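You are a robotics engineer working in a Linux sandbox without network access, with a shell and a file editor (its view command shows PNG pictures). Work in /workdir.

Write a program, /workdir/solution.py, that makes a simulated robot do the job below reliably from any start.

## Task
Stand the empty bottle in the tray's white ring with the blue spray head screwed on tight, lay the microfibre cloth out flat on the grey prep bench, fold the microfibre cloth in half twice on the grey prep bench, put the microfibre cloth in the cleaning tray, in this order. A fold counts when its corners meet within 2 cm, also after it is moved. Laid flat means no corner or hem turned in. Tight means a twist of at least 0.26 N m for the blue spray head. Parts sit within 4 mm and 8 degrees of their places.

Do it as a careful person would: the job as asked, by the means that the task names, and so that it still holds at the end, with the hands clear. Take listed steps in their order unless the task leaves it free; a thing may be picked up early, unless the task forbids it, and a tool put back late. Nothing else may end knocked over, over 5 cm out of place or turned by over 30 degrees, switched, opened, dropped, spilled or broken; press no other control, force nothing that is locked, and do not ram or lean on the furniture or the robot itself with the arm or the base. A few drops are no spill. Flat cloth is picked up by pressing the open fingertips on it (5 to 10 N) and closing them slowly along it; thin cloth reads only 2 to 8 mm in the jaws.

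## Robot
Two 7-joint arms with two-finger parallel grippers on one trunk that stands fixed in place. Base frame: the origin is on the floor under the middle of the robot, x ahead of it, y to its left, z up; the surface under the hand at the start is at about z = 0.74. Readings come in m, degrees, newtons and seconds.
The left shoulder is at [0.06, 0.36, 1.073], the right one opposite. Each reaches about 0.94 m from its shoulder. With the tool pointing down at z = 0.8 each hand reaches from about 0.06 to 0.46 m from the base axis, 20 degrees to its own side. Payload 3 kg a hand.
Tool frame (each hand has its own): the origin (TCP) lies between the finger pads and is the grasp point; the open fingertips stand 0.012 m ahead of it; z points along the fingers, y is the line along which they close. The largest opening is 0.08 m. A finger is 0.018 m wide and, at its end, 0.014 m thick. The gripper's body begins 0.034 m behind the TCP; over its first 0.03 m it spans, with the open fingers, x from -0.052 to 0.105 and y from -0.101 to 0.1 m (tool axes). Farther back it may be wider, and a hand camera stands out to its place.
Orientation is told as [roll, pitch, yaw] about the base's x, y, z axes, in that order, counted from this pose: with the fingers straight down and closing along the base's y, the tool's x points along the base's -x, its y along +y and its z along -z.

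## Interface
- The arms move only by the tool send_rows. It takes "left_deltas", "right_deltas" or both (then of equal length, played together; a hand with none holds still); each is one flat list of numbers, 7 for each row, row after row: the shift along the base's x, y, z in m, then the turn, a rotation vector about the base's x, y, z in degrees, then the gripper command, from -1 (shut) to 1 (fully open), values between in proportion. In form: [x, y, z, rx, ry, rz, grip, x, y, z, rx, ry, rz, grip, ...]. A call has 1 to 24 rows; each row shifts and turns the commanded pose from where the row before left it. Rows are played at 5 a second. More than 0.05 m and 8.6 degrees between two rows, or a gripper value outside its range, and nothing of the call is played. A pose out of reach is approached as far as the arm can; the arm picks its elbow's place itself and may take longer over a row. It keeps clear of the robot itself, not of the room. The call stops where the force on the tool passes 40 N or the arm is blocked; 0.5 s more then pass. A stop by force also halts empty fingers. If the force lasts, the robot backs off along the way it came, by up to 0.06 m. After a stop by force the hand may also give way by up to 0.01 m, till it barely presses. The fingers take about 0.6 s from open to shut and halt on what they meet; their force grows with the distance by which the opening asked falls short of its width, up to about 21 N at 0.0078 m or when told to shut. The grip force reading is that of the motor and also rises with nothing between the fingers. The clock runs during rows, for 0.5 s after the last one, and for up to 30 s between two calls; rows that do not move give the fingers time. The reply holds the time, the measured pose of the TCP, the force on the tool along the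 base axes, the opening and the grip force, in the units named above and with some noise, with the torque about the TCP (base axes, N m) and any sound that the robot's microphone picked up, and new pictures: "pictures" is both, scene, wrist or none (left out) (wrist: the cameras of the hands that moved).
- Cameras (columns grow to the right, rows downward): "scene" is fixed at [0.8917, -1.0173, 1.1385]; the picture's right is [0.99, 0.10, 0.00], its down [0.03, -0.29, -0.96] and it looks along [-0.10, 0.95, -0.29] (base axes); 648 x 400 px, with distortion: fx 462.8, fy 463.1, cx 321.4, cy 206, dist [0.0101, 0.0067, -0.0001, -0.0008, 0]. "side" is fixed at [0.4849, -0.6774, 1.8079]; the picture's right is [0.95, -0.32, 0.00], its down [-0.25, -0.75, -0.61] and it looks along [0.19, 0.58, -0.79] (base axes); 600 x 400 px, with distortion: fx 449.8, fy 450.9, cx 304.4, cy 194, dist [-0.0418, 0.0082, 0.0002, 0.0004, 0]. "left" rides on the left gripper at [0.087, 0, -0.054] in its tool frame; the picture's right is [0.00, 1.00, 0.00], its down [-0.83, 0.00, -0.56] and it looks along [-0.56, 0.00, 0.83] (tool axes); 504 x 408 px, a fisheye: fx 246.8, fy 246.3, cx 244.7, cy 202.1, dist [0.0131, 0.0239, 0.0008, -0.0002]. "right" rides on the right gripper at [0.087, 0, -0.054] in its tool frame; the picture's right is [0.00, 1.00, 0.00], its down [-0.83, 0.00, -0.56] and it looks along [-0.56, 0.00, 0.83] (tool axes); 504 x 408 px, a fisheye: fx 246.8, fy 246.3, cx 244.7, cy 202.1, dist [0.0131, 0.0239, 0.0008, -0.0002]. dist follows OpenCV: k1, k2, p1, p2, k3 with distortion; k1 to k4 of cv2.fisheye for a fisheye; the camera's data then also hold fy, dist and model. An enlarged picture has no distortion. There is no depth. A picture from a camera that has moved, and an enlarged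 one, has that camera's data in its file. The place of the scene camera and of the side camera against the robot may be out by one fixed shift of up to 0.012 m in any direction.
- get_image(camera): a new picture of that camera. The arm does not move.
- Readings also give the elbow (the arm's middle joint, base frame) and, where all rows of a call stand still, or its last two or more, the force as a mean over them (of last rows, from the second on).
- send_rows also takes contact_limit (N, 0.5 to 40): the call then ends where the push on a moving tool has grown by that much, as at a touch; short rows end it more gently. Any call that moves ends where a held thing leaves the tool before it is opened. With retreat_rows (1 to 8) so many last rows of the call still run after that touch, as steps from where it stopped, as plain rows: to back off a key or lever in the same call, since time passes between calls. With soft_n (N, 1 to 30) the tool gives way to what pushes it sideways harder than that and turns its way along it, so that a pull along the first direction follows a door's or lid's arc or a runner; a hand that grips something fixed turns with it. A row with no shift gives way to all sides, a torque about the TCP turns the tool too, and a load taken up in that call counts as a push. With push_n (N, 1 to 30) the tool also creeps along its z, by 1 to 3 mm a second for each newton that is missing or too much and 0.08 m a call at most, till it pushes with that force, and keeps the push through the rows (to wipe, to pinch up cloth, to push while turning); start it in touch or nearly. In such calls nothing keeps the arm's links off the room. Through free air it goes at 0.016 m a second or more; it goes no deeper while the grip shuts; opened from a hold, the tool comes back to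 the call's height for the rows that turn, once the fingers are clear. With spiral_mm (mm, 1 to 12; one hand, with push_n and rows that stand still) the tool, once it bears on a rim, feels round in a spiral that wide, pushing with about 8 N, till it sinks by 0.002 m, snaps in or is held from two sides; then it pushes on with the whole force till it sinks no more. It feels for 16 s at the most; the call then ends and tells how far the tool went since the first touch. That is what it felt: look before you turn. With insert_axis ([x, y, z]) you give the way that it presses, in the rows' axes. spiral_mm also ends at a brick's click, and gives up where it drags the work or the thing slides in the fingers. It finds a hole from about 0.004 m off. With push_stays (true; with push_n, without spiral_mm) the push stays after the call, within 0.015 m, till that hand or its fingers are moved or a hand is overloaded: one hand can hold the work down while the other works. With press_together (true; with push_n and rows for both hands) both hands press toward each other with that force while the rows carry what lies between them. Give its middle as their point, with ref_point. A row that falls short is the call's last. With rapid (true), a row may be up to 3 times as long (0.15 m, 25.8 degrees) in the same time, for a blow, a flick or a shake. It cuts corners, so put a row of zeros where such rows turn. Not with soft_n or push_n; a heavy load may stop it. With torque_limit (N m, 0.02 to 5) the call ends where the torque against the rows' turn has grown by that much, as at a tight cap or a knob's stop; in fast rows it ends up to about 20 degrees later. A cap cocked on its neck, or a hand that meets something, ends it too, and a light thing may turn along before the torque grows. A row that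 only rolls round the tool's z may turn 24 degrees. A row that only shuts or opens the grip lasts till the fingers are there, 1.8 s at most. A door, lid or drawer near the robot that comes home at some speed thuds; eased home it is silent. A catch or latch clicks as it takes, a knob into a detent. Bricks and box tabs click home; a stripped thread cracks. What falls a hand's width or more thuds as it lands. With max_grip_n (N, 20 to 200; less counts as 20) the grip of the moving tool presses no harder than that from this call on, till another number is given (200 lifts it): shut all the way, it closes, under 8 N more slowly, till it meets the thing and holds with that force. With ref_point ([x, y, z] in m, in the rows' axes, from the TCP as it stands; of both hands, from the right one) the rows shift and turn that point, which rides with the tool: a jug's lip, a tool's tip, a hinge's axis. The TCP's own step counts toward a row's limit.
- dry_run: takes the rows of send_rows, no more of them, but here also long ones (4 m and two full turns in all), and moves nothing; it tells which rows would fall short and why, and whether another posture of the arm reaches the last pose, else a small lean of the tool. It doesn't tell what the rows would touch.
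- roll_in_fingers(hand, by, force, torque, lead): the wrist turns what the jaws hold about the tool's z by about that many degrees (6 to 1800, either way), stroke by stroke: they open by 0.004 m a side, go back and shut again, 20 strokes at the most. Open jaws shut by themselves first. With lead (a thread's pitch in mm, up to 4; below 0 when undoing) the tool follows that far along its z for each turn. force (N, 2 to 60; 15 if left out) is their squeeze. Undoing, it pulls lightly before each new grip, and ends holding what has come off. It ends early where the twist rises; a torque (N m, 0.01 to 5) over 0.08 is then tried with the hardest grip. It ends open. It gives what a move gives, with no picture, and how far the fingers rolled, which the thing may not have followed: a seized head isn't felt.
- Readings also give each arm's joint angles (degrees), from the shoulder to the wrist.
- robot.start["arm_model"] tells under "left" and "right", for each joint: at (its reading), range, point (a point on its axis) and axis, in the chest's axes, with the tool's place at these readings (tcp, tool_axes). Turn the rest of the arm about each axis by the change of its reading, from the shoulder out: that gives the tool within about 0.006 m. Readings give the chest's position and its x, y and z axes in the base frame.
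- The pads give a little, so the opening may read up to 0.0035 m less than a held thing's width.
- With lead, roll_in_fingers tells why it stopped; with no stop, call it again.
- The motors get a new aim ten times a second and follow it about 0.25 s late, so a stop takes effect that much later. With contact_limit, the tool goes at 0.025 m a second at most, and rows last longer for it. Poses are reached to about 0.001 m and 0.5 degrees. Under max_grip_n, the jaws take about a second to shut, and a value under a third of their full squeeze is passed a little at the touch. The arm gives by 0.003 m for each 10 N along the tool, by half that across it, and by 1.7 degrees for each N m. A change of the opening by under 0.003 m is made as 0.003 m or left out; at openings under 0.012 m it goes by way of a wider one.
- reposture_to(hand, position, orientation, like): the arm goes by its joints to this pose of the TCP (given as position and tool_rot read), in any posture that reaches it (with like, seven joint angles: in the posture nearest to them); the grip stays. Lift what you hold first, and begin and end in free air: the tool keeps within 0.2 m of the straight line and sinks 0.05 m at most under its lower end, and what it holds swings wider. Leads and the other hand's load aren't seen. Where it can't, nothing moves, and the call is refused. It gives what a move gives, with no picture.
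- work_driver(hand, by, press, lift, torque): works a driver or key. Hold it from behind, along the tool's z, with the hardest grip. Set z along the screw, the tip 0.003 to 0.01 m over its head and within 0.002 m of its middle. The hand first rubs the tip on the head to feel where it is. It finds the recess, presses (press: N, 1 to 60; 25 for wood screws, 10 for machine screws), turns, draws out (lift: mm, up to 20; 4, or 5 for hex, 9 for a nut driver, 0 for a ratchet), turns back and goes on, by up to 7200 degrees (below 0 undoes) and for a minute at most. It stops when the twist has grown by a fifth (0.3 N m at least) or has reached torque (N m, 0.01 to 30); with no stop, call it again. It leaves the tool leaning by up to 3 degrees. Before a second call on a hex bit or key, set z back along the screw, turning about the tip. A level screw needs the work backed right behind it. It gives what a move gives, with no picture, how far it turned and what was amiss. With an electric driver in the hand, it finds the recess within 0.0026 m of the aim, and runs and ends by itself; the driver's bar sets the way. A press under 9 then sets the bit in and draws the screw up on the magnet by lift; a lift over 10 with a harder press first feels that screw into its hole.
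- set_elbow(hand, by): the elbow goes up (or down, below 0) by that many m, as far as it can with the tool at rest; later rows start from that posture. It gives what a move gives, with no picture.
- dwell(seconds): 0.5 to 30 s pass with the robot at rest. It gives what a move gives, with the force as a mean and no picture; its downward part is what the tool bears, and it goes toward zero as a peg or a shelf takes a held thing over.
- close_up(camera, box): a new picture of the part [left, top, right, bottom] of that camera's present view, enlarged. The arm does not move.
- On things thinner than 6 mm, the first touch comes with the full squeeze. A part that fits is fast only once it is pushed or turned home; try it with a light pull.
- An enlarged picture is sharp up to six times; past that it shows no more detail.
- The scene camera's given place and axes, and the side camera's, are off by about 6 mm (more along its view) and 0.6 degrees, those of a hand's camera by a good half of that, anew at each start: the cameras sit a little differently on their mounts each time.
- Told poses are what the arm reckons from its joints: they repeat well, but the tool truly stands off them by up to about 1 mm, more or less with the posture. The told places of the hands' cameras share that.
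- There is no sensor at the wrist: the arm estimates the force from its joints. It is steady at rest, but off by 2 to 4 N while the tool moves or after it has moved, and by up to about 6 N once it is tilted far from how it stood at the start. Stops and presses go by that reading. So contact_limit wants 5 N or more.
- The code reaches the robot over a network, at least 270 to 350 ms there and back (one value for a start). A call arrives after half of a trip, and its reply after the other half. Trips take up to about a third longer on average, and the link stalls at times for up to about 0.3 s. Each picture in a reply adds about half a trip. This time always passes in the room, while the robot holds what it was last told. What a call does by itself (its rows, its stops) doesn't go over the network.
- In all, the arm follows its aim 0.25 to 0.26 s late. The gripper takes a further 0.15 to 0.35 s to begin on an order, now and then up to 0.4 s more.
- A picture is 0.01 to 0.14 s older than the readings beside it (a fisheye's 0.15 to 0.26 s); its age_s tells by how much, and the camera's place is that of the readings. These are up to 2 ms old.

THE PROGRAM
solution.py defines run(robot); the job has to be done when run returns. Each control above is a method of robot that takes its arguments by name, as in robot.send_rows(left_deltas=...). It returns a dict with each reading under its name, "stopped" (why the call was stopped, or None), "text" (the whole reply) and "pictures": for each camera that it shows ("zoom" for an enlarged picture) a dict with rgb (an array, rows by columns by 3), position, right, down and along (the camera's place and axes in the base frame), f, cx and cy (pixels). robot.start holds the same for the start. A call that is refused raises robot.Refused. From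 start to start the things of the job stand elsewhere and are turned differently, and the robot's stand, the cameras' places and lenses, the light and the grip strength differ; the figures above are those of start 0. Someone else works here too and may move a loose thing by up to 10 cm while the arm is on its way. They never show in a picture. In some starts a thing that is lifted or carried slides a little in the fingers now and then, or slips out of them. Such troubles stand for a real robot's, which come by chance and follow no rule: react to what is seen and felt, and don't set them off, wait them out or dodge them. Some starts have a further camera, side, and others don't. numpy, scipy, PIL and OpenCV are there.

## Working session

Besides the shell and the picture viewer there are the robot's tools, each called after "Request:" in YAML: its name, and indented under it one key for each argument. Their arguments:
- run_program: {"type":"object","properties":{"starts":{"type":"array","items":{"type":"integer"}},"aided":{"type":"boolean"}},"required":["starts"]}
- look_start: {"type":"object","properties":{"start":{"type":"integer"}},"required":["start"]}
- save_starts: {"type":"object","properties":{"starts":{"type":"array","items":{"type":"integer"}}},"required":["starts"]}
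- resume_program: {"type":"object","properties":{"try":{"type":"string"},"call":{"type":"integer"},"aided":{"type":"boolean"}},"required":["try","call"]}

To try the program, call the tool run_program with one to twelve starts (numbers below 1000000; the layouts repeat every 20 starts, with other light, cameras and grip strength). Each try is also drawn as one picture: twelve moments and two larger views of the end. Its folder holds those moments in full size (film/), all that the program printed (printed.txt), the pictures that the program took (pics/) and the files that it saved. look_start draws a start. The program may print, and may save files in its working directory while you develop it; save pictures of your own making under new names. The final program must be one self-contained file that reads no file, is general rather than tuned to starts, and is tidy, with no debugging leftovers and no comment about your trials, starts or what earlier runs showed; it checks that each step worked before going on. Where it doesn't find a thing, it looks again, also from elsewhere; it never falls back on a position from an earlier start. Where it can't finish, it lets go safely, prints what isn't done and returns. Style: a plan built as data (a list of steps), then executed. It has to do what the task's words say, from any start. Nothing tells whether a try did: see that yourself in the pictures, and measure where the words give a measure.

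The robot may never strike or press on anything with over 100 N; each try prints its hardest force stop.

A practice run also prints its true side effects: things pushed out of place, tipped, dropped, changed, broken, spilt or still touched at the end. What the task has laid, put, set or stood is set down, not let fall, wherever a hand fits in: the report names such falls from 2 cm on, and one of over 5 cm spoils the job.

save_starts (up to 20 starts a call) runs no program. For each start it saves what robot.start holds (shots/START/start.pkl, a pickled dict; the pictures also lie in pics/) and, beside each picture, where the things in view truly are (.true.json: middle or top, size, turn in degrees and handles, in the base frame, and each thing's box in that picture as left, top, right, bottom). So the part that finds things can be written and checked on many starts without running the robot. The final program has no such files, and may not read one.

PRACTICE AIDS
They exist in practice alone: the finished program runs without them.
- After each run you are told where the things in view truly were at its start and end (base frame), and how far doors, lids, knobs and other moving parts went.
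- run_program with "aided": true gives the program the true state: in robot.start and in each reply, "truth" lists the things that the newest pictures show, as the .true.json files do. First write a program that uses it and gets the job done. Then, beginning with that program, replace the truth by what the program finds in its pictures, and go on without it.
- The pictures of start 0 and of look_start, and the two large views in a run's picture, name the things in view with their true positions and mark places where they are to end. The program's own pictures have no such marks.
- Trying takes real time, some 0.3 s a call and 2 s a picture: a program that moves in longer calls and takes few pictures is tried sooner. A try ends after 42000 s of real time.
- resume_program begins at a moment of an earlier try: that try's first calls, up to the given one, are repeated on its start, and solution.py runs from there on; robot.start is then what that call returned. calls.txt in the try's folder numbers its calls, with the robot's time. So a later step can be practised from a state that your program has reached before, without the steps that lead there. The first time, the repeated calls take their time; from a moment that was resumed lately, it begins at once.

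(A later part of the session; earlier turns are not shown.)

```bash
cd /workdir && ls runs | cut -d_ -f1 | uniq -c | tr '\n' ' '; echo; grep -H '^##' runs/046_start*/log.txt | grep -v slid | sed 's/runs.046_start//; s/.log.txt:##//'; ls runs/046_start*/ | head -20; grep -h "^FIRST_FOLD\|^SECOND_FOLD" runs/04[0-6]_start*/solution.py 2>/dev/null | uniq -c
```

```text
      1 002       1 003       1 004       1 005       1 006       1 007       1 008       6 009       8 010       8 011      10 012       1 013       1 014       1 015       1 016       1 017       1 018       1 019       1 020       1 021       1 022       7 023       4 024       6 025       4 026       1 027       1 028       1 029      12 030      12 031      12 032      12 033      12 034       1 035       1 036       1 037       1 038       1 039       1 040       1 041       1 042       1 043       1 044       1 045      12 046       9 047       7 048       8 049      12 050 
180 flat t291 1.0 (0,)
180 f1 t324 (-11 -14 18 5) (10 -15 20 7) top24 d171 b274 a0 est 17 18
180 f2 t350 z2 (-8 -15 6) (0 -7 11) (-11 -3 16) xy 17 3d 18 top49 d173 b139 a1 est 12
180 tray t391 z6 (-11 -8 11) (-2 -2 15) (-6 10 17) xy 18 3d 19 top50 d177 b145 a-11 est 20
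180 flat t665 0.99 (1,)
180 f1 t701 (-21 -14 11 2) (14 -6 18 10) top21 d174 b268 a1 est 26 19
180 f2 t731 z2 (-23 -13 6) (3 -11 9) (-20 -9 13) xy 26 3d 26 top44 d180 b139 a3 est 22
180 tray t773 z6 (-21 -11 11) (2 -6 13) (-8 2 17) xy 23 3d 24 top42 d187 b143 a-1 est 11
181 flat t431 1.0 (1,)
181 f1 t481 (-13 -26 4 9) (19 -21 14 8) top19 d174 b276 a-1 est 29 29
181 f2 t514 z5 (-16 -25 2) (-3 -5 11) (-19 -10 15) xy 29 3d 29 top42 d174 b145 a-1 est 30
181 tray t555 z9 (-18 -21 6) (-3 0 14) (-21 -3 18) xy 27 3d 27 top41 d181 b151 a-3 est 27
181 flat t750 0.99 (0,)
181 f1 t784 (-8 -13 15 3) (9 -12 19 11) top19 d171 b272 a4 est 16 15
183 flat t497 1.0 (1,)
183 f1 t533 (-11 -22 6 12) (2 -22 19 12) top25 d167 b275 a0 est 25 27
183 f2 t564 z4 (-13 -21 2) (-4 -4 8) (-10 -9 11) xy 24 3d 24 top38 d174 b140 a1 est 24
183 tray t606 z8 (-11 -20 6) (-2 -9 12) (-15 -10 16) xy 23 3d 23 top39 d177 b146 a-2 est 15
185 flat t577 1.0 (1,)
185 f1 t612 (-5 -9 20 2) (17 -12 9 7) top22 d170 b269 a1 est 12 20
185 f2 t638 z2 (-1 -8 7) (1 -12 16) (-14 -4 15) xy 17 3d 19 top45 d172 b140 a1 est 10
185 tray t684 z6 (-2 -8 10) (-2 -12 19) (-15 -1 18) xy 17 3d 19 top45 d180 b149 a-6 est 18
186 flat t404 0.99 (0,)
186 f1 t437 (-11 -15 21 10) (2 -17 20 9) top21 d167 b272 a-1 est 21 13
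186 f2 t468 z4 (-6 -17 11) (-1 -8 12) (-8 -6 15) xy 18 3d 19 top38 d175 b138 a0 est 13
186 tray t511 z7 (-7 -11 15) (-1 -1 14) (-3 3 18) xy 14 3d 14 top36 d178 b146 a3 est 16
186 flat t695 0.99 (1,)
186 f1 t731 (-11 -20 16 2) (24 -18 15 11) top19 d177 b275 a3 est 23 31
186 f2 t762 z2 (-9 -21 7) (-1 -12 14) (-24 -12 14) xy 26 3d 29 top42 d176 b139 a3 est 12
187 flat t305 1.0 (1,)
187 f1 t339 (-5 -9 6 7) (10 -14 17 6) top22 d171 b268 a-9 est 10 17
187 f2 t369 z2 (-7 -9 2) (-2 -17 13) (-11 -8 18) xy 17 3d 20 top44 d176 b143 a-8 est 8
187 tray t414 z6 (-7 -10 6) (-3 -16 17) (-6 0 19) xy 16 3d 19 top43 d179 b149 a-4 est 16
188 flat t386 0.99 (0,)
188 f1 FAILED t402 (-331 -6 11 7) (-318 -13 5 3) top16 d336 b256 a1 est
188 flat t421 0.99 (1,)
188 f1 t457 (-17 -19 7 6) (13 -18 14 2) top22 d174 b271 a2 est 26 24
188 f2 t490 z2 (-17 -18 3) (2 -17 10) (-13 -13 17) xy 24 3d 24 top49 d175 b140 a1 est 14
188 tray t543 z6 (-21 -13 9) (-4 -12 14) (-10 -3 22) xy 25 3d 25 top47 d184 b147 a-8 est 10
189 flat t277 0.99 (1,)
189 f1 t315 (-3 -15 8 2) (7 -15 19 5) top22 d170 b268 a-4 est 6 17
189 f2 t343 z2 (-3 -14 6) (1 -16 9) (-10 -4 24) xy 16 3d 24 top45 d172 b144 a-5 est 16
189 tray t385 z6 (2 -7 9) (2 -9 13) (-5 4 24) xy 14 3d 19 top41 d181 b140 a0 est 16
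189 flat t748 1.0 (0,)
189 f1 t787 (-7 -9 12 2) (-7 -6 7 5) top19 d169 b268 a2 est 11 8
190 flat t319 1.0 (0,)
190 f1 t354 (-10 -13 6 6) (9 -16 16 4) top25 d171 b270 a2 est 17 18
190 f2 t382 z2 (-12 -15 2) (-3 -11 14) (-11 -10 21) xy 18 3d 24 top44 d173 b138 a2 est 7
190 tray t427 z6 (-12 -14 6) (-7 -12 16) (-14 -3 22) xy 18 3d 21 top44 d181 b149 a-7 est 18
190 flat t592 1.0 (1,)
190 f1 t624 (-6 -14 14 9) (-2 -8 20 2) top20 d169 b270 a4 est 15 7
190 f2 t657 z3 (-5 -12 6) (-2 -12 9) (-10 3 21) xy 16 3d 21 top41 d169 b141 a5 est 12
190 tray t700 z7 (-6 -9 9) (-4 -9 12) (-5 4 22) xy 13 3d 18 top38 d181 b146 a0 est 12
191 flat t317 0.99 (1,)
191 f1 t387 (-11 -14 6 7) (10 -15 11 4) top24 d172 b272 a2 est 19 20
191 f2 t414 z4 (-13 -16 2) (-5 -13 16) (-14 -10 19) xy 20 3d 22 top46 d173 b138 a4 est 8
191 tray t457 z8 (-13 -13 8) (-7 -12 17) (-11 -2 21) xy 18 3d 18 top46 d182 b145 a-5 est 14
runs/046_start180/:
001_search.jpg
001_search.pkl
002_search.jpg
002_search.pkl
003_search.jpg
003_search.pkl
004_search.jpg
004_search.pkl
005_see_tray.jpg
005_see_tray.pkl
006_sight_ring.jpg
006_sight_ring.pkl
007_sight_ring.jpg
007_sight_ring.pkl
008_sight_ring.jpg
008_sight_ring.pkl
009_sight_ring.jpg
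009_sight_ring.pkl
010_sight_ring.jpg
      1 FIRST_FOLD = Fold(0.03, 0.002, 0.0105, -2.7, 0.127)
      1 SECOND_FOLD = Fold(0.07, -0.002, 0.0, -2.5, 0.102)
      1 FIRST_FOLD = Fold(0.03, 0.002, 0.0105, -2.7, 0.127)
      1 SECOND_FOLD = Fold(0.07, -0.002, 0.0, -2.5, 0.102)
      1 FIRST_FOLD = Fold(0.03, 0.002, 0.0105, -2.7, 0.127)
      1 SECOND_FOLD = Fold(0.07, -0.002, 0.0, -2.5, 0.102)
      1 FIRST_FOLD = Fold(0.03, 0.002, 0.0105, -2.7, 0.127)
      1 SECOND_FOLD = Fold(0.07, -0.002, 0.0, -2.5, 0.102)
      1 FIRST_FOLD = Fold(0.03, 0.002, 0.0105, -2.7, 0.127)
      1 SECOND_FOLD = Fold(0.07, -0.002, 0.0, -2.5, 0.102)
      1 FIRST_FOLD = Fold(0.03, 0.002, 0.0105, -2.7, 0.127)
      1 SECOND_FOLD = Fold(0.07, -0.002, 0.0, -2.5, 0.102)
      1 FIRST_FOLD = Fold(0.026, 0.002, 0.0105, 0.0, 0.127)
      1 SECOND_FOLD = Fold(0.07, -0.005, 0.0, -2.5, 0.102)
      1 FIRST_FOLD = Fold(0.026, 0.002, 0.0105, 0.0, 0.127)
      1 SECOND_FOLD = Fold(0.07, -0.005, 0.0, -2.5, 0.102)
      1 FIRST_FOLD = Fold(0.026, 0.002, 0.0105, 0.0, 0.127)
      1 SECOND_FOLD = Fold(0.07, -0.005, 0.0, -2.5, 0.102)
      1 FIRST_FOLD = Fold(0.026, 0.002, 0.0105, 0.0, 0.127)
      1 SECOND_FOLD = Fold(0.07, -0.005, 0.0, -2.5, 0.102)
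      1 FIRST_FOLD = Fold(0.026, 0.002, 0.0105, 0.0, 0.127)
      1 SECOND_FOLD = Fold(0.07, -0.005, 0.0, -2.5, 0.102)
      1 FIRST_FOLD = Fold(0.026, 0.002, 0.0105, 0.0, 0.127)
      1 SECOND_FOLD = Fold(0.07, -0.005, 0.0, -2.5, 0.102)
      1 FIRST_FOLD = Fold(0.026, 0.002, 0.0105, 0.0, 0.127)
      1 SECOND_FOLD = Fold(0.07, -0.005, 0.0, -2.5, 0.102)
      1 FIRST_FOLD = Fold(0.026, 0.002, 0.0105, 0.0, 0.127)
      1 SECOND_FOLD = Fold(0.07, -0.005, 0.0, -2.5, 0.102)
      1 FIRST_FOLD = Fold(0.026, 0.002, 0.0105, 0.0, 0.127)
      1 SECOND_FOLD = Fold(0.07, -0.005, 0.0, -2.5, 0.102)
      1 FIRST_FOLD = Fold(0.026, 0.002, 0.0105, 0.0, 0.127)
      1 SECOND_FOLD = Fold(0.07, -0.005, 0.0, -2.5, 0.102)
      1 FIRST_FOLD = Fold(0.026, 0.002, 0.0105, 0.0, 0.127)
      1 SECOND_FOLD = Fold(0.07, -0.005, 0.0, -2.5, 0.102)
      1 FIRST_FOLD = Fold(0.026, 0.002, 0.0105, 0.0, 0.127)
      1 SECOND_FOLD = Fold(0.07, -0.005, 0.0, -2.5, 0.102)
```

```bash
cd /workdir && for s in 202 204 211; do echo "--- $s"; grep -v PIC runs/050_start$s/log.txt | awk '/f1 FAILED/{c++} c==1' | grep -v "let_go\|travel_alone/go" | cut -c1-230 | head -24; done
```

```text
--- 202
## f1 FAILED t322 (-9 -13 8 8) (9 -15 17 10) top22 d170 b269 a-0 est 16 18
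== lay the cloth out flat
   > see_cloth d170 b268 s0.52 gaps(6 5 11 12) corners (558 369) (557 105) (712 369) (711 104)
   > corner_in (704 370)
   > corner_in (714 105)
344 pinch_cloth/close_on_cloth L(669 344 758) y-90 w49.9 R(679 133 759) y89 w49.6 (725 114 2) (713 101 5) (722 355 11) (714 370 4) 0.51 top21
349 pinch_cloth/close_on_cloth L(670 343 759) y-90 w3.4 R(680 133 759) y89 w9.0 (706 115 2) (698 103 3) (690 357 14) (691 371 8) 0.42 top25
352 lay_flat/lay_by_hem L(593 342 996) y-89 w3.4 R(595 131 996) y90 w8.1 (614 104 223) (610 97 238) (616 352 231) (658 207 55) 0.27 top264
354 lay_by_hem/lay_down L(342 341 1107) y-89 w3.4 R(342 130 1106) y90 w8.1 (361 104 333) (357 96 349) (357 352 336) (421 218 174) 0.25 top374
355 lay_by_hem/lay_down L(342 341 1106) y-90 w3.4 R(342 130 1106) y90 w8.1 (361 104 332) (358 96 348) (357 352 336) (385 213 161) 0.24 top373
359 lay_by_hem/lay_down L(702 341 765) y-89 w3.4 R(702 130 766) y90 w8.1 (695 103 1) (719 99 9) (725 348 4) (584 220 2) 0.37 top33
361 lay_down/release_cloth L(702 341 874) y-89 w25.4 R(697 125 873) y90 w25.1 (684 100 3) (744 95 2) (755 343 9) (583 221 2) 0.47 top30
   > see_cloth d167 b261 s0.46 gaps(23 15 10 9) corners (617 358) (590 105) (755 343) (738 99)
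   > corner_in (586 221)
374 pinch_cloth/close_on_cloth L(429 614 1077) y-29 w80.0 R(598 221 760) y89 w43.7 (684 100 3) (743 96 2) (756 344 9) (583 221 2) 0.47 top27
382 pinch_cloth/close_on_cloth L(429 614 1077) y-29 w80.0 R(599 221 760) y88 w4.3 (674 100 3) (724 94 2) (742 345 9) (571 227 2) 0.46 top29
386 find_diagonal/trail_from_right_hand L(429 614 1077) y-29 w80.0 R(496 289 1188) y-4 w4.0 (471 337 258) (452 305 261) (525 329 278) (554 338 258) 0.17 top453
391 find_diagonal/trail_from_right_hand L(429 614 1077) y-29 w80.0 R(497 -291 772) y0 w4.0 (482 -111 2) (407 -153 7) (545 -127 2) (596 -118 2) 0.38 top45
398 find_diagonal/release_cloth L(590 -13 1020) y-19 w80.0 R(496 -291 882) y0 w30.1 (482 -111 2) (407 -153 7) (545 -127 2) (596 -118 2) 0.39 top45
   > corner_in (594 -119)
406 pinch_cloth/close_on_cloth L(428 614 1076) y-29 w80.0 R(586 -128 756) y-36 w44.0 (482 -111 2) (407 -153 7) (545 -127 2) (596 -118 2) 0.39 top45
409 pinch_cloth/close_on_cloth L(428 614 1076) y-29 w80.0 R(586 -128 755) y-36 w3.1 (476 -98 2) (408 -151 7) (558 -111 2) (588 -129 3) 0.39 top41
414 find_diagonal/trail_from_right_hand L(428 614 1076) y-29 w80.0 R(497 289 1189) y-4 w3.1 (479 357 217) (560 212 56) (451 301 169) (503 294 440) 0.19 top453
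418 find_diagonal/trail_from_right_hand L(428 614 1076) y-29 w80.0 R(497 -291 774) y0 w3.1 (488 -76 6) (525 101 6) (719 -66 8) (499 -290 22) 0.84 top35
--- 204
## f1 FAILED t329 (-14 -14 9 5) (14 -16 16 8) top24 d171 b269 a-1 est 19 21
== lay the cloth out flat
   > see_cloth d170 b269 s0.51 gaps(6 7 14 14) corners (540 294) (533 32) (704 280) (685 26)
   > corner_in (704 271)
   > corner_in (701 40)
351 pinch_cloth/close_on_cloth L(669 247 758) y-94 w50.2 R(669 67 756) y85 w49.8 (702 38 2) (688 24 3) (706 280 2) (692 294 4) 0.53 top24
357 pinch_cloth/close_on_cloth L(669 247 757) y-94 w11.0 R(670 68 756) y85 w7.6 (692 45 2) (689 32 16) (693 276 5) (689 290 2) 0.42 top26
360 lay_flat/lay_by_hem L(589 260 997) y-90 w7.2 R(586 61 996) y90 w6.1 (601 41 227) (600 26 264) (597 281 237) (604 295 228) 0.13 top268
362 lay_by_hem/lay_down L(319 266 1108) y-91 w7.2 R(318 62 1105) y90 w5.3 (324 48 333) (324 30 369) (320 288 350) (327 303 340) 0.12 top378
363 lay_by_hem/lay_down L(319 266 1108) y-91 w7.2 R(318 62 1105) y90 w5.3 (324 48 333) (323 30 369) (320 288 350) (327 303 340) 0.13 top378
367 lay_by_hem/lay_down L(679 266 767) y-90 w7.2 R(677 62 765) y90 w5.3 (675 54 1) (685 32 29) (685 286 9) (697 293 3) 0.38 top39
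375 lay_down/release_cloth L(679 270 876) y-89 w25.1 R(679 59 872) y90 w25.5 (719 55 2) (713 34 2) (718 280 2) (701 293 2) 0.47 top32
   > see_cloth d161 b269 s0.46 gaps(9 4 22 7) corners (573 305) (555 45) (705 294) (707 37)
   > corner_in (552 49)
388 pinch_cloth/close_on_cloth L(431 563 1077) y-30 w80.2 R(560 56 755) y131 w43.7 (719 55 2) (713 34 2) (718 280 2) (701 293 2) 0.47 top32
396 pinch_cloth/close_on_cloth L(431 563 1077) y-30 w80.2 R(561 57 756) y130 w8.4 (709 43 2) (700 22 2) (708 272 2) (700 286 5) 0.47 top28
401 find_diagonal/trail_from_right_hand L(431 562 1078) y-30 w80.2 R(393 209 1186) y179 w3.8 (459 242 296) (462 274 322) (371 163 155) (356 176 141) 0.16 top445
406 find_diagonal/trail_from_right_hand L(431 563 1077) y-30 w80.2 R(393 -371 771) y180 w3.8 (506 -280 2) (509 -297 6) (424 -155 2) (323 -102 3) 0.46 top35
414 find_diagonal/release_cloth L(490 -92 1020) y-20 w80.2 R(394 -370 880) y180 w29.6 (506 -280 2) (509 -297 6) (421 -154 3) (323 -102 3) 0.48 top35
   > corner_in (322 -104)
422 pinch_cloth/close_on_cloth L(431 562 1078) y-30 w80.2 R(320 -118 755) y0 w43.7 (506 -280 2) (509 -297 6) (420 -152 6) (323 -103 4) 0.48 top34
426 pinch_cloth/close_on_cloth L(431 562 1078) y-30 w80.2 R(321 -118 756) y0 w3.4 (500 -270 2) (503 -288 5) (420 -138 6) (323 -119 9) 0.46 top33
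432 find_diagonal/trail_from_right_hand L(431 562 1078) y-30 w80.2 R(394 211 1189) y0 w3.4 (457 137 212) (325 215 34) (456 113 170) (396 210 442) 0.19 top442
437 find_diagonal/trail_from_right_hand L(431 562 1078) y-30 w80.2 R(394 -370 774) y0 w3.4 (547 -190 2) (292 3 20) (435 -198 2) (395 -370 28) 0.67 top33
--- 211
## f1 FAILED t324 (-10 -9 7 6) (14 -13 12 2) top20 d172 b267 a-1 est 14 19
== lay the cloth out flat
   > see_cloth d170 b266 s0.51 gaps(5 6 13 12) corners (533 238) (531 -23) (698 225) (685 -24)
   > corner_in (701 218)
   > corner_in (699 -15)
345 pinch_cloth/close_on_cloth L(666 194 757) y-93 w50.2 R(666 14 757) y87 w50.0 (698 -17 2) (688 -27 2) (702 225 2) (688 238 4) 0.52 top20
359 pinch_cloth/close_on_cloth L(666 194 758) y-93 w7.8 R(667 14 756) y87 w6.7 (684 -14 2) (678 -21 11) (685 225 4) (683 236 2) 0.42 top26
361 lay_flat/lay_by_hem L(584 202 997) y-90 w7.3 R(582 11 997) y90 w6.3 (595 -16 233) (594 -23 253) (606 225 239) (601 241 232) 0.13 top264
363 lay_by_hem/lay_down L(319 206 1108) y-91 w6.5 R(316 12 1107) y90 w6.1 (328 -14 343) (327 -22 363) (336 227 349) (331 243 342) 0.12 top375
364 lay_by_hem/lay_down L(319 206 1109) y-91 w6.5 R(317 12 1108) y90 w6.1 (328 -13 343) (328 -22 364) (337 227 349) (332 243 342) 0.12 top375
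368 lay_by_hem/lay_down L(678 205 768) y-90 w6.5 R(676 12 768) y90 w6.1 (686 -14 2) (687 -22 23) (699 226 9) (696 240 2) 0.39 top35
372 lay_down/release_cloth L(679 214 875) y-90 w24.6 R(678 4 874) y90 w25.2 (720 -3 2) (714 -17 2) (734 223 6) (722 236 3) 0.49 top30
   > see_cloth d167 b267 s0.47 gaps(4 9 15 13) corners (568 247) (557 -14) (730 224) (708 -16)
   > corner_in (732 222)
   > corner_in (713 -17)
387 pinch_cloth/close_on_cloth L(695 199 757) y-95 w50.0 R(681 12 757) y84 w50.0 (722 -3 1) (717 -18 4) (735 223 3) (723 236 3) 0.49 top29
396 pinch_cloth/close_on_cloth L(696 199 757) y-95 w6.3 R(681 12 757) y84 w8.2 (702 -1 1) (701 -12 2) (720 220 3) (717 233 2) 0.41 top29
398 lay_flat/lay_by_hem L(607 206 995) y-90 w6.3 R(606 8 996) y90 w6.3 (620 -9 219) (624 -14 231) (626 232 235) (621 242 227) 0.17 top264
401 lay_by_hem/lay_down L(319 209 1106) y-90 w6.3 R(317 9 1106) y89 w6.3 (330 -6 330) (335 -13 341) (335 235 344) (328 247 339) 0.13 top374
402 lay_by_hem/lay_down L(319 209 1106) y-90 w6.3 R(318 9 1107) y89 w6.3 (330 -6 330) (335 -12 341) (335 236 345) (328 248 340) 0.12 top375
406 lay_by_hem/lay_down L(678 208 765) y-90 w6.3 R(677 10 766) y90 w6.3 (689 8 3) (698 -7 4) (698 234 5) (697 242 2) 0.39 top34
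414 lay_down/release_cloth L(679 215 874) y-89 w25.2 R(679 3 874) y90 w25.4 (700 10 2) (717 -17 5) (718 231 3) (715 234 2) 0.47 top31
   > see_cloth d156 b268 s0.46 gaps(5 8 12 15) corners (562 235) (573 -25) (710 232) (708 -18)
   > corner_in (570 -23)
```

```bash
cd /workdir && cat dev/mont.py dev/off.py; grep -n "PIC\|^##" runs/050_start201/log.txt | tail -42; ls runs/050_start201 | grep check_fold | grep jpg; ls runs/050_start203 | grep check_fold | grep jpg; sed -n '/^def corner_gap/,/^$/p' src/b_see.py
```

```text
import sys, cv2, numpy as np, os
def mont(files, out, cols=3, h=None):
    ims = [(cv2.imread(f) if os.path.exists(f) else np.zeros((50,50,3),np.uint8)) if isinstance(f, str) else f for f in files]
    if h: ims = [cv2.resize(i, (int(i.shape[1]*h/i.shape[0]), h), interpolation=cv2.INTER_AREA if i.shape[0]>h else cv2.INTER_CUBIC) for i in ims]
    H = max(i.shape[0] for i in ims); W = max(i.shape[1] for i in ims)
    cols = min(cols, len(ims)); rows = -(-len(ims) // cols)
    M = np.zeros((rows*H, cols*W, 3), np.uint8)
    for k, (i, f) in enumerate(zip(ims, files)):
        r, c = divmod(k, cols); M[r*H:r*H+i.shape[0], c*W:c*W+i.shape[1]] = i
        if isinstance(f, str): cv2.putText(M, os.path.basename(f)[:-4], (c*W+4, r*H+14), 0, 0.45, (0,0,255), 1)
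    cv2.imwrite(out, M)
if __name__ == '__main__':
    a = sys.argv[1:]; cols = 3; h = None
    while a[0].startswith('-'):
        if a[0] == '-c': cols = int(a[1])
        if a[0] == '-h': h = int(a[1])
        a = a[2:]
    mont(a, '/workdir/view/m.png', cols, h)
import sys; sys.path.insert(0,'/workdir/src'); sys.path.insert(0,'/workdir/dev')
from core import *
import pickle, glob, os
from mont import mont
np.set_printoptions(suppress=True, linewidth=200)
def load(f,cam=None,P=Picture):
    d=pickle.load(open(f,'rb')); p=P(cam or d['cam'],d['pic']); p.truth={t['name']:t for t in d['truth'] or []}; p.read=d['read']
    if d.get('mount') is not None: p.remount(d['mount'])
    return p
ST=(2,3,15,16,17,18,19)
204:400 PIC 072_see_tray left
208:412 PIC 073_see_cloth left
210:## slid t412 z2 (-2 -14 5) (1 -16 8) (-13 -4 20) xy 18 3d 22 top35 d172 b142 a-3 est
212:416 PIC 074_pinch_cloth left
219:438 PIC 075_see_tray left
221:441 PIC 076_check_fold left
222:## tray t441 z6 (-1 -10 9) (1 -12 12) (-5 2 22) xy 14 3d 17 top36 d183 b148 a-6 est 15
225:445 PIC 078_see_cloth left
234:471 PIC 079_see_cloth left
237:476 PIC 080_pinch_cloth right
244:503 PIC 081_trail_from_right_hand left
247:511 PIC 082_pinch_cloth right
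254:534 PIC 083_trail_from_right_hand left
256:538 PIC 084_pinch_cloth left
265:568 PIC 085_take_short_hem right
268:575 PIC 086_pinch_cloth right
274:594 PIC 087_pinch_cloth left
284:618 PIC 088_see_cloth left
287:624 PIC 089_pinch_cloth left
289:624 PIC 090_pinch_cloth right
300:653 PIC 091_see_cloth left
302:## flat t652 1.0 ()
305:657 PIC 092_pinch_cloth left
307:657 PIC 093_pinch_cloth right
312:668 PIC 094_far_hem left
313:668 PIC 095_far_hem right
317:678 PIC 096_see_cloth left
320:681 PIC 097_check_fold left
322:685 PIC 099_check_fold left
323:## f1 t685 (-5 -10 7 2) (4 -10 24 8) top24 d169 b270 a-2 est 12 12
326:690 PIC 101_pinch_cloth left
331:699 PIC 102_lift_left_end left
336:709 PIC 103_see_cloth left
339:712 PIC 104_check_fold left
340:## f2 t711 z2 (-4 -10 8) (4 -10 9) (-13 6 36) xy 23 3d 36 top38 d171 b139 a0 est 16
343:716 PIC 106_see_tray left
347:728 PIC 107_see_cloth left
349:## slid t728 z2 (-6 -10 7) (3 -10 9) (-12 4 33) xy 21 3d 33 top35 d171 b140 a-3 est
351:732 PIC 108_pinch_cloth left
358:750 PIC 109_see_tray left
360:753 PIC 110_check_fold left
361:## tray t753 z6 (-5 -9 11) (1 -9 13) (-6 7 31) xy 16 3d 26 top36 d181 b146 a-5 est 15
063_check_fold.jpg
064_check_fold.jpg
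065_check_fold.jpg
066_check_fold.jpg
070_check_fold.jpg
071_check_fold.jpg
076_check_fold.jpg
077_check_fold.jpg
097_check_fold.jpg
098_check_fold.jpg
099_check_fold.jpg
100_check_fold.jpg
104_check_fold.jpg
105_check_fold.jpg
110_check_fold.jpg
111_check_fold.jpg
063_check_fold.jpg
064_check_fold.jpg
065_check_fold.jpg
066_check_fold.jpg
070_check_fold.jpg
071_check_fold.jpg
def corner_gap(picture, near, away, outward):
    """How far apart the corners of the layers lie at this place: those in the outline and that of the uppermost layer."""
    chart = Chart(picture, near - 0.045, near + 0.045, FOLDED_TOP, 0.0005)
    outlines = blobs(yellow(chart.rgb) & chart.seen, 2000)
    if not outlines:
        raise Trouble('the cloth is not where it was')
    outline = chart.places(outlines[0])
    tips = [outline[np.argmax(outline @ way)] for way in (away + 0.3 * outward, outward + 0.3 * away)]
    corner = away * (tips[0] @ away) + outward * (tips[1] @ outward)
    side, side_way = top_edge(picture, corner - 0.028 * away, outward)
    front, front_way = top_edge(picture, side + 0.028 * away - 0.015 * outward, away)
    tips.append(side + side_way * ((front - side) @ leftward(front_way)) / (side_way @ leftward(front_way)))
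    return max(distance(one, other) for one in tips for other in tips)
```

```bash
cd /workdir && sed -n '/^# -.*cloth/,$p' src/b_see.py
```

```text
(no output)
```

```bash
cd /workdir && cat src/b_see.py
```

```text
# ---------------------------------------------------------------- the things and how they look

STAND_TOP, STAND_RADIUS = 0.892, 0.012
TRAY_HALF, TRAY_RIM = np.array([0.15, 0.11]), 0.766
RING_TOP, RING_RADIUS, RING_WALL = 0.764, 0.0262, 0.0036
# The bottle's own origin is under its foot; these are heights over it.
LABEL_LOW, LABEL_HIGH, LABEL_RADIUS, BOTTLE_HEIGHT = 0.0595, 0.0937, 0.023, 0.165
# The head's own origin is the point of its axis by which it is gripped, and its x points along the nozzle.
HEAD_IN_STAND, HEAD_ON_NECK, HEAD_SCREWED = 0.920, 0.937, 0.932
HEAD_LYING, LYING_LEAN = 0.751, 97
TUBE_LENGTH, NOZZLE_X, NOZZLE_RADIUS = 0.165, 0.033, 0.0074
HEAD_SIDE = np.array([[-26.0, 6.5, -3.2], [-25.3, 8.4, -3.3], [-19.6, 7.0, 7.8], [-15.8, 8.9, 10.1],
                      [-10.3, 8.8, 12.3], [24.1, 8.8, 12.7], [25.8, 6.1, 12.7], [25.4, 8.1, 4.1]]) / 1000
HEAD_HULL = np.concatenate([HEAD_SIDE, HEAD_SIDE * [1, -1, 1], circle(0.014, -0.0397), circle(0.014, -0.0197)])
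CLOTH_LENGTH, CLOTH_WIDTH, FOLDED_TOP = 0.333, 0.254, 0.755
DIRECTIONS = circle(1.0, 0.0, 36)[:, :2]

# What one picture shows of a thing: the pixels of its outline or rim.
Sighting = namedtuple('Sighting', 'picture pixels')
Tray = namedtuple('Tray', 'middle along score')
# A corner of an outline, with its angle close to the point and farther from it.
Tip = namedtuple('Tip', 'place outward angle wide_angle')


class Mount:
    """What is known of how a hand's camera sits off its told place."""

    def __init__(self):
        self.error = np.zeros(6)
        self.spread = np.diag([0.0022, 0.0022, 0.006, 0.25, 0.25, 0.25])


def pose_frame(pose):
    """A pose is a place, a lean about x and y, and a yaw."""
    return turned([pose[3], pose[4], 0]) @ turned([0, 0, pose[5]])


def fit_pose(sightings, misfit, guess, spread, mount=None):
    """The pose that explains the sightings best, and the typical misfit left. A mount is refined along with it."""
    guess, spread = np.asarray(guess, float), np.asarray(spread, float)

    def misfits(x):
        if mount:
            for sighting in sightings:
                sighting.picture.remount(mount.error + mount.spread @ x[6:])
        return np.concatenate([misfit(sighting, guess + spread * x[:6]) for sighting in sightings])

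    def residuals(x, tolerance):
        scaled = misfits(x) / tolerance
        return np.concatenate([np.sign(scaled) * np.sqrt(np.log1p(scaled ** 2)), x])

    x = np.zeros(12 if mount else 6)
    for tolerance in (0.003, 0.0005):
        result = least_squares(residuals, x, args=(tolerance,), max_nfev=30)
        x = result.x
    left_over = float(np.percentile(np.abs(misfits(x)), 80))
    if mount and left_over < 0.0006:
        doubt = np.linalg.inv(result.jac.T @ result.jac)[6:, 6:] + 0.01 * np.eye(6)
        mount.error, mount.spread = mount.error + mount.spread @ x[6:], mount.spread @ np.linalg.cholesky(doubt)
    return guess + spread * x[:6], left_over


def outline_misfit(sighting, points, directions=DIRECTIONS):
    """By how much the picture of these points stands out beyond the outline seen, in each direction."""
    picture = sighting.picture
    gaps = (picture.pixels(points) @ directions.T).max(0) - (sighting.pixels @ directions.T).max(0) - 0.5
    return gaps * picture.pixel_size(points.mean(0))


def head_misfit(sighting, pose):
    """The parts of the collar that lie behind the white nozzle and trigger are left out."""
    frame = pose_frame(pose)
    sights = (sighting.picture.position - pose[:3]) @ frame - HEAD_HULL
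    crossing = HEAD_HULL + sights * (NOZZLE_X - HEAD_HULL[:, :1]) / np.maximum(sights[:, :1], 1e-6)
    hidden = (HEAD_HULL[:, 2] < -0.01) & (np.abs(crossing[:, 1]) < NOZZLE_RADIUS) & (crossing[:, 2] < 0.014)
    return outline_misfit(sighting, HEAD_HULL[~hidden] @ frame.T + pose[:3])


def label_misfit(sighting, pose):
    """Only the label's lower edge and sides count: its upper edge runs out into the clear wall."""
    picture, frame = sighting.picture, pose_frame(pose)
    eye = (picture.position - pose[:3]) @ frame
    half = np.arccos(min(LABEL_RADIUS / np.linalg.norm(eye[:2]), 0.9))
    angles = np.arctan2(eye[1], eye[0]) + np.linspace(-half, half, 31)
    arc = LABEL_RADIUS * np.stack([np.cos(angles), np.sin(angles), 0 * angles], 1)
    points = np.concatenate([arc + LABEL_LOW * UP, arc + LABEL_HIGH * UP]) @ frame.T + pose[:3]
    down = bearing(picture.pixels(points[15]) - picture.pixels(points[46]))
    return outline_misfit(sighting, points, np.stack([heading(down + turn) for turn in range(-85, 86, 10)]))


def ring_misfit(sighting, pose):
    return np.linalg.norm(sighting.picture.on_level(sighting.pixels, pose[2]) - pose[:2], axis=1) - RING_RADIUS


def fit_head(sightings, guess, height_doubt, lean_doubt, mount=None):
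    """The pose of the standing head near this guess, whichever way it is turned."""
    fits = [fit_pose([sighting], head_misfit, [*guess[:5], yaw], [0.02, 0.02, max(height_doubt, 0.004), 0, 0, 60])
            for sighting in sightings for yaw in (0, 90, 180, 270)]
    yaw = min(fits, key=lambda fit: fit[1])[0][5]
    middle = np.mean([pose[:2] for pose, _ in fits if abs(nearest_turn(pose[5] - yaw, 0)) < 15], axis=0)
    doubts = [0.02, 0.02, height_doubt, lean_doubt, lean_doubt, 20]
    return min((fit_pose(sightings, head_misfit, [*middle, *guess[2:5], yaw + turn], doubts, mount)
                for turn in ((0, 90, 180, 270) if lean_doubt else (0,))), key=lambda fit: fit[1])


def fit_lying_head(near, sighting):
    """The pose of the head that has fallen on one of its flat sides."""
    def lying(pose):
        return np.array([*pose[:3], *(pose[3] * heading(pose[5])), pose[5]])

    fits = [fit_pose([sighting], lambda seen, pose: head_misfit(seen, lying(pose)),
                     [*near[:2], HEAD_LYING, lean, 0, yaw], [0.02, 0.02, 0.002, 0, 0, 40])
            for lean in (LYING_LEAN, -LYING_LEAN) for yaw in range(0, 360, 60)]
    pose, left_over = min(fits, key=lambda fit: fit[1])
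    if left_over > 0.002:
        raise Trouble('the spray head does not lie on its side')
    return lying(pose)


def patches(picture, colour, z, smallest, largest):
    """The patches of a colour whose breadth at the height z is within these bounds, as (place, outline)."""
    found = []
    for outline in blobs(colour(picture.rgb), 12):
        place = at(picture.on_level(outline.mean(0), z), z)
        breadth = np.sqrt(cv2.contourArea(outline)) * picture.pixel_size(place)
        if smallest < breadth < largest:
            found.append((place, outline))
    return found


def heads_in(picture, *heights):
    return [patch for z in heights for patch in patches(picture, blue, z - 0.005, 0.018, 0.055)]


def labels_in(picture, z=BENCH + (LABEL_LOW + LABEL_HIGH) / 2, colour=pale_yellow):
    """As `patches`, with each place moved from the label's face to the bottle's axis."""
    return [(place + 0.017 * at(unit((place - picture.position)[:2]), 0), outline)
            for place, outline in patches(picture, colour, z, 0.016, 0.05)]


def agreed_place(pictures, find):
    """The place over the bench at which most pictures, two at least, show the thing."""
    found = [[place for place, _ in find(picture)] for picture in pictures]

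    def votes(place):
        return sum(any(np.linalg.norm(np.cross(unit(other - picture.position), place - picture.position)) < 0.025
                       for other in others) for picture, others in zip(pictures, found))

    ranked = [(votes(place), -distance(place, picture.position), tuple(place))
              for picture, places in zip(pictures, found) if picture.fisheye
              for place in places if 0.25 < place[0] < 1.0 and -0.5 < place[1] < 0.8]
    return np.array(max(ranked)[2]) if ranked and max(ranked)[0] >= 2 else None


def bench_edge_in(picture):
    """The x of the bench's near edge: the last long step from a darker grey to a lighter one."""
    chart = Chart(picture, [0.1, picture.position[1] - 0.35], [0.5, picture.position[1] + 0.2], BENCH, 0.002)
    light = lightness(chart.rgb)
    steps = np.median(np.where(chart.seen[4:] & chart.seen[:-4], light[4:] - light[:-4], 0), axis=1)
    rows = np.flatnonzero(steps > 0.14)
    return chart.places([0, rows[-1]])[0] if len(rows) else None


def tray_in(picture):
    """The tray, as the best match of its dark rim against the lighter bench."""
    chart = Chart(picture, [0.1, 0.0], [0.95, 0.9], TRAY_RIM, 0.003)
    light = lightness(chart.rgb)
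    light[~chart.seen] = np.median(light[chart.seen])
    offsets = np.stack(np.mgrid[-70:71, -70:71], -1) * chart.cell
    over_bench = (chart.seen & (np.arange(len(light))[:, None] * chart.cell + chart.low[0] > 0.3)).astype(np.uint8)
    matches = []
    for yaw in range(-90, 90, 3):
        along = heading(yaw)
        outside = (np.abs(offsets @ np.stack([along, leftward(along)], 1)) - TRAY_HALF).max(-1)
        bench, rim = (outside > 0.002) & (outside < 0.012), (outside < -0.002) & (outside > -0.012)
        _, score, _, pixel = cv2.minMaxLoc(cv2.filter2D(light, -1, bench / bench.sum() - rim / rim.sum()), over_bench)
        matches.append((score, pixel, yaw))
    score, pixel, yaw = max(matches)
    return Tray(chart.places(pixel), heading(yaw), score) if score > 0.7 else None


def ring_in(picture, near, within):
    """The middle of a light ring on a dark ground."""
    chart = Chart(picture, near - within, near + within, RING_TOP, 0.001)
    light = np.where(chart.seen, lightness(chart.rgb), 0).astype(np.float32)
    ridge = cv2.dilate(light, np.ones((3, 3)))

    def moved(image, offset):
        return np.roll(image, tuple(-np.round(offset / chart.cell).astype(int)), (0, 1))

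    score = np.mean([np.clip(moved(ridge, way * RING_RADIUS)
                             - np.maximum(moved(light, way * 0.017), moved(light, way * 0.035)), -1, 1)
                     for way in DIRECTIONS[::2]], axis=0)
    _, best, _, pixel = cv2.minMaxLoc(cv2.GaussianBlur(score, (0, 0), 1.0))
    return chart.places(pixel) if best > 0.3 else None


def ring_rim(picture, middle):
    """Pixels along the middle of the ring's top face, found between its two edges."""
    radii = np.arange(RING_RADIUS - 0.006, RING_RADIUS + 0.006, 0.0001)
    pixels = picture.pixels(at(middle, RING_TOP) + circle(1.0, 0.0, 36)[:, None] * radii[None, :, None])
    slope = np.gradient(cv2.GaussianBlur(picture.colours(pixels).mean(-1), (9, 1), 0), axis=1)
    wall = round(RING_WALL / 0.0001)
    return pixels[np.arange(36), (slope[:, :-wall] - slope[:, wall:]).argmax(1) + wall // 2]


class Cloth:
    """The cloth's outline on the bench, with a point to about each millimetre."""

    def __init__(self, outline, whole):
        self.outline, self.whole = outline, whole
        self.spread = cv2.contourArea(outline.astype(np.float32)) / (CLOTH_LENGTH * CLOTH_WIDTH)
        box = cv2.boxPoints(cv2.minAreaRect((1000 * outline).astype(np.float32))) / 1000
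        self.middle = box.mean(0)
        box = box[np.argsort([bearing(corner - self.middle) for corner in box])]
        first = int(np.argmin([(box[i] + box[i - 1])[0] for i in range(4)]))
        # The corners of the enclosing rectangle: near left, near right, far left, far right.
        self.box = box[[first - 1, first, first - 2, first - 3]]
        self.depth, self.breadth = distance(self.box[0], self.box[2]), distance(self.box[0], self.box[1])
        self.away, self.across = unit(self.box[2] - self.box[0]), unit(self.box[0] - self.box[1])
        self.corners = np.array([self.farthest(unit(sign_x * self.away + sign_y * self.across))
                                 for sign_x, sign_y in ((-1, 1), (-1, -1), (1, 1), (1, -1))])
        self.tips = self._tips()

    def farthest(self, way):
        reach = self.outline @ way
        return self.outline[reach > reach.max() - 0.0007].mean(0)

    def reach(self, near, outward):
        """By how much the outline stands out beyond this place, which is close to an edge."""
        out, along = ((self.outline - near) @ np.stack([outward, leftward(outward)], 1)).T
        edge = out[(np.abs(out) < 0.035) & (np.abs(along) < 0.01)]
        if not len(edge):
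            raise Trouble('the cloth is not where it was')
        return np.percentile(edge, 60)

    def corner_of(self, hold):
        """Where the edge of a hold, taken at the hold itself, meets the next edge."""
        along = -unit(hold.offset)
        return (hold.tip + hold.outward * self.reach(hold.tip + hold.offset, hold.outward)
                + along * self.reach(hold.tip - 0.018 * hold.outward, along))

    def tip_near(self, place, within):
        tip = min(self.tips, key=lambda tip: distance(tip.place, place), default=None)
        return tip if tip and distance(tip.place, place) < within else None

    def _bends(self, arm):
        """At each point of the outline, the middle line and the angle of the chords to the points this far along it."""
        before, after = (np.roll(self.outline, shift, 0) - self.outline for shift in (arm, -arm))
        before, after = (way / (np.linalg.norm(way, axis=1, keepdims=True) + 1e-9) for way in (before, after))
        return before + after, np.degrees(np.arccos(np.clip((before * after).sum(1), -1, 1)))

    def _tips(self):
        (inwards, angles), (_, wide_angles) = self._bends(22), self._bends(40)
        tips, outline = [], self.outline.astype(np.float32)
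        for i in np.argsort(angles)[:np.count_nonzero(angles < 150)]:
            place, inward = self.outline[i], unit(inwards[i])
            if (all(distance(place, tip.place) > 0.02 for tip in tips)
                    and cv2.pointPolygonTest(outline, tuple(place + 0.005 * inward), False) > 0):
                tips.append(Tip(place, -inward, angles[i], wide_angles[i]))
        return tips


def cloth_in(picture, near, within, z=BENCH + 0.003):
    """The largest deep yellow patch round this place."""
    chart = Chart(picture, near - within, near + within, z, 0.001)
    deep = deep_yellow(chart.rgb) & chart.seen
    hidden = cv2.dilate((~chart.seen).astype(np.uint8), np.ones((5, 5)), borderType=cv2.BORDER_CONSTANT, borderValue=1)
    for outline in blobs(yellow(chart.rgb) & chart.seen, 1500):
        inside = cv2.fillPoly(np.zeros(deep.shape, np.uint8), [outline.astype(np.int32)], 1) > 0
        if deep[inside].mean() > 0.3:
            return Cloth(chart.places(outline), whole=not hidden[inside].any())
    return None


def top_edge(picture, near, outward):
    """A place on the edge of the uppermost layer, and its direction: the innermost light hem that ends in a step down."""
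    cell, choices = 0.00025, []
    offsets = np.arange(-0.04, 0.012, cell)

    def band(image, start, end):
        return np.mean([np.roll(image, -shift, 1) for shift in range(round(start / cell), round(end / cell))], axis=0)

    for slant in range(-16, 17):
        way = heading(bearing(outward) + 90 + slant)
        places = near + offsets[:, None] * outward + np.arange(-0.01, 0.01, cell)[:, None, None] * way
        rgb = picture.colours(picture.pixels(np.insert(places, 2, FOLDED_TOP, -1)))
        light = lightness(rgb[..., :2])
        hem = np.clip(band(light, -0.00275, -0.0005) - band(light, -0.006, -0.00375), -0.1, 0.12).mean(0)
        step = np.clip(band(light, -0.002, -0.0005) - band(light, 0, 0.001), -0.1, 0.12).mean(0)
        beyond = 1 - yellow(rgb).mean(0)
        found = (offsets > -0.034) & ((hem > 0.04) & (step > 0.05) | (beyond > 0.5))
        if found.any():
            i = found.argmax() + np.argmax((hem + step)[found.argmax():][:6])
            choices.append((offsets[i], hem[i] + step[i], way))
    if not choices:
        raise Trouble('the cloth is not where it was')
    innermost = min(offset for offset, _, _ in choices)
    offset, _, way = max((choice for choice in choices if choice[0] < innermost + 0.0025), key=lambda choice: choice[1])
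    return near + offset * outward, way


def corner_gap(picture, near, away, outward):
    """How far apart the corners of the layers lie at this place: those in the outline and that of the uppermost layer."""
    chart = Chart(picture, near - 0.045, near + 0.045, FOLDED_TOP, 0.0005)
    outlines = blobs(yellow(chart.rgb) & chart.seen, 2000)
    if not outlines:
        raise Trouble('the cloth is not where it was')
    outline = chart.places(outlines[0])
    tips = [outline[np.argmax(outline @ way)] for way in (away + 0.3 * outward, outward + 0.3 * away)]
    corner = away * (tips[0] @ away) + outward * (tips[1] @ outward)
    side, side_way = top_edge(picture, corner - 0.028 * away, outward)
    front, front_way = top_edge(picture, side + 0.028 * away - 0.015 * outward, away)
    tips.append(side + side_way * ((front - side) @ leftward(front_way)) / (side_way @ leftward(front_way)))
    return max(distance(one, other) for one in tips for other in tips)
```

```bash
cd /workdir && r=runs/050_start201; python dev/mont.py -c 4 -h 380 $r/096_see_cloth.jpg $r/100_check_fold.jpg $r/103_see_cloth.jpg $r/105_check_fold.jpg $r/111_check_fold.jpg $r/071_check_fold.jpg runs/050_start203/069_see_cloth.jpg runs/050_start203/071_check_fold.jpg
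```

```text
(no output)
```

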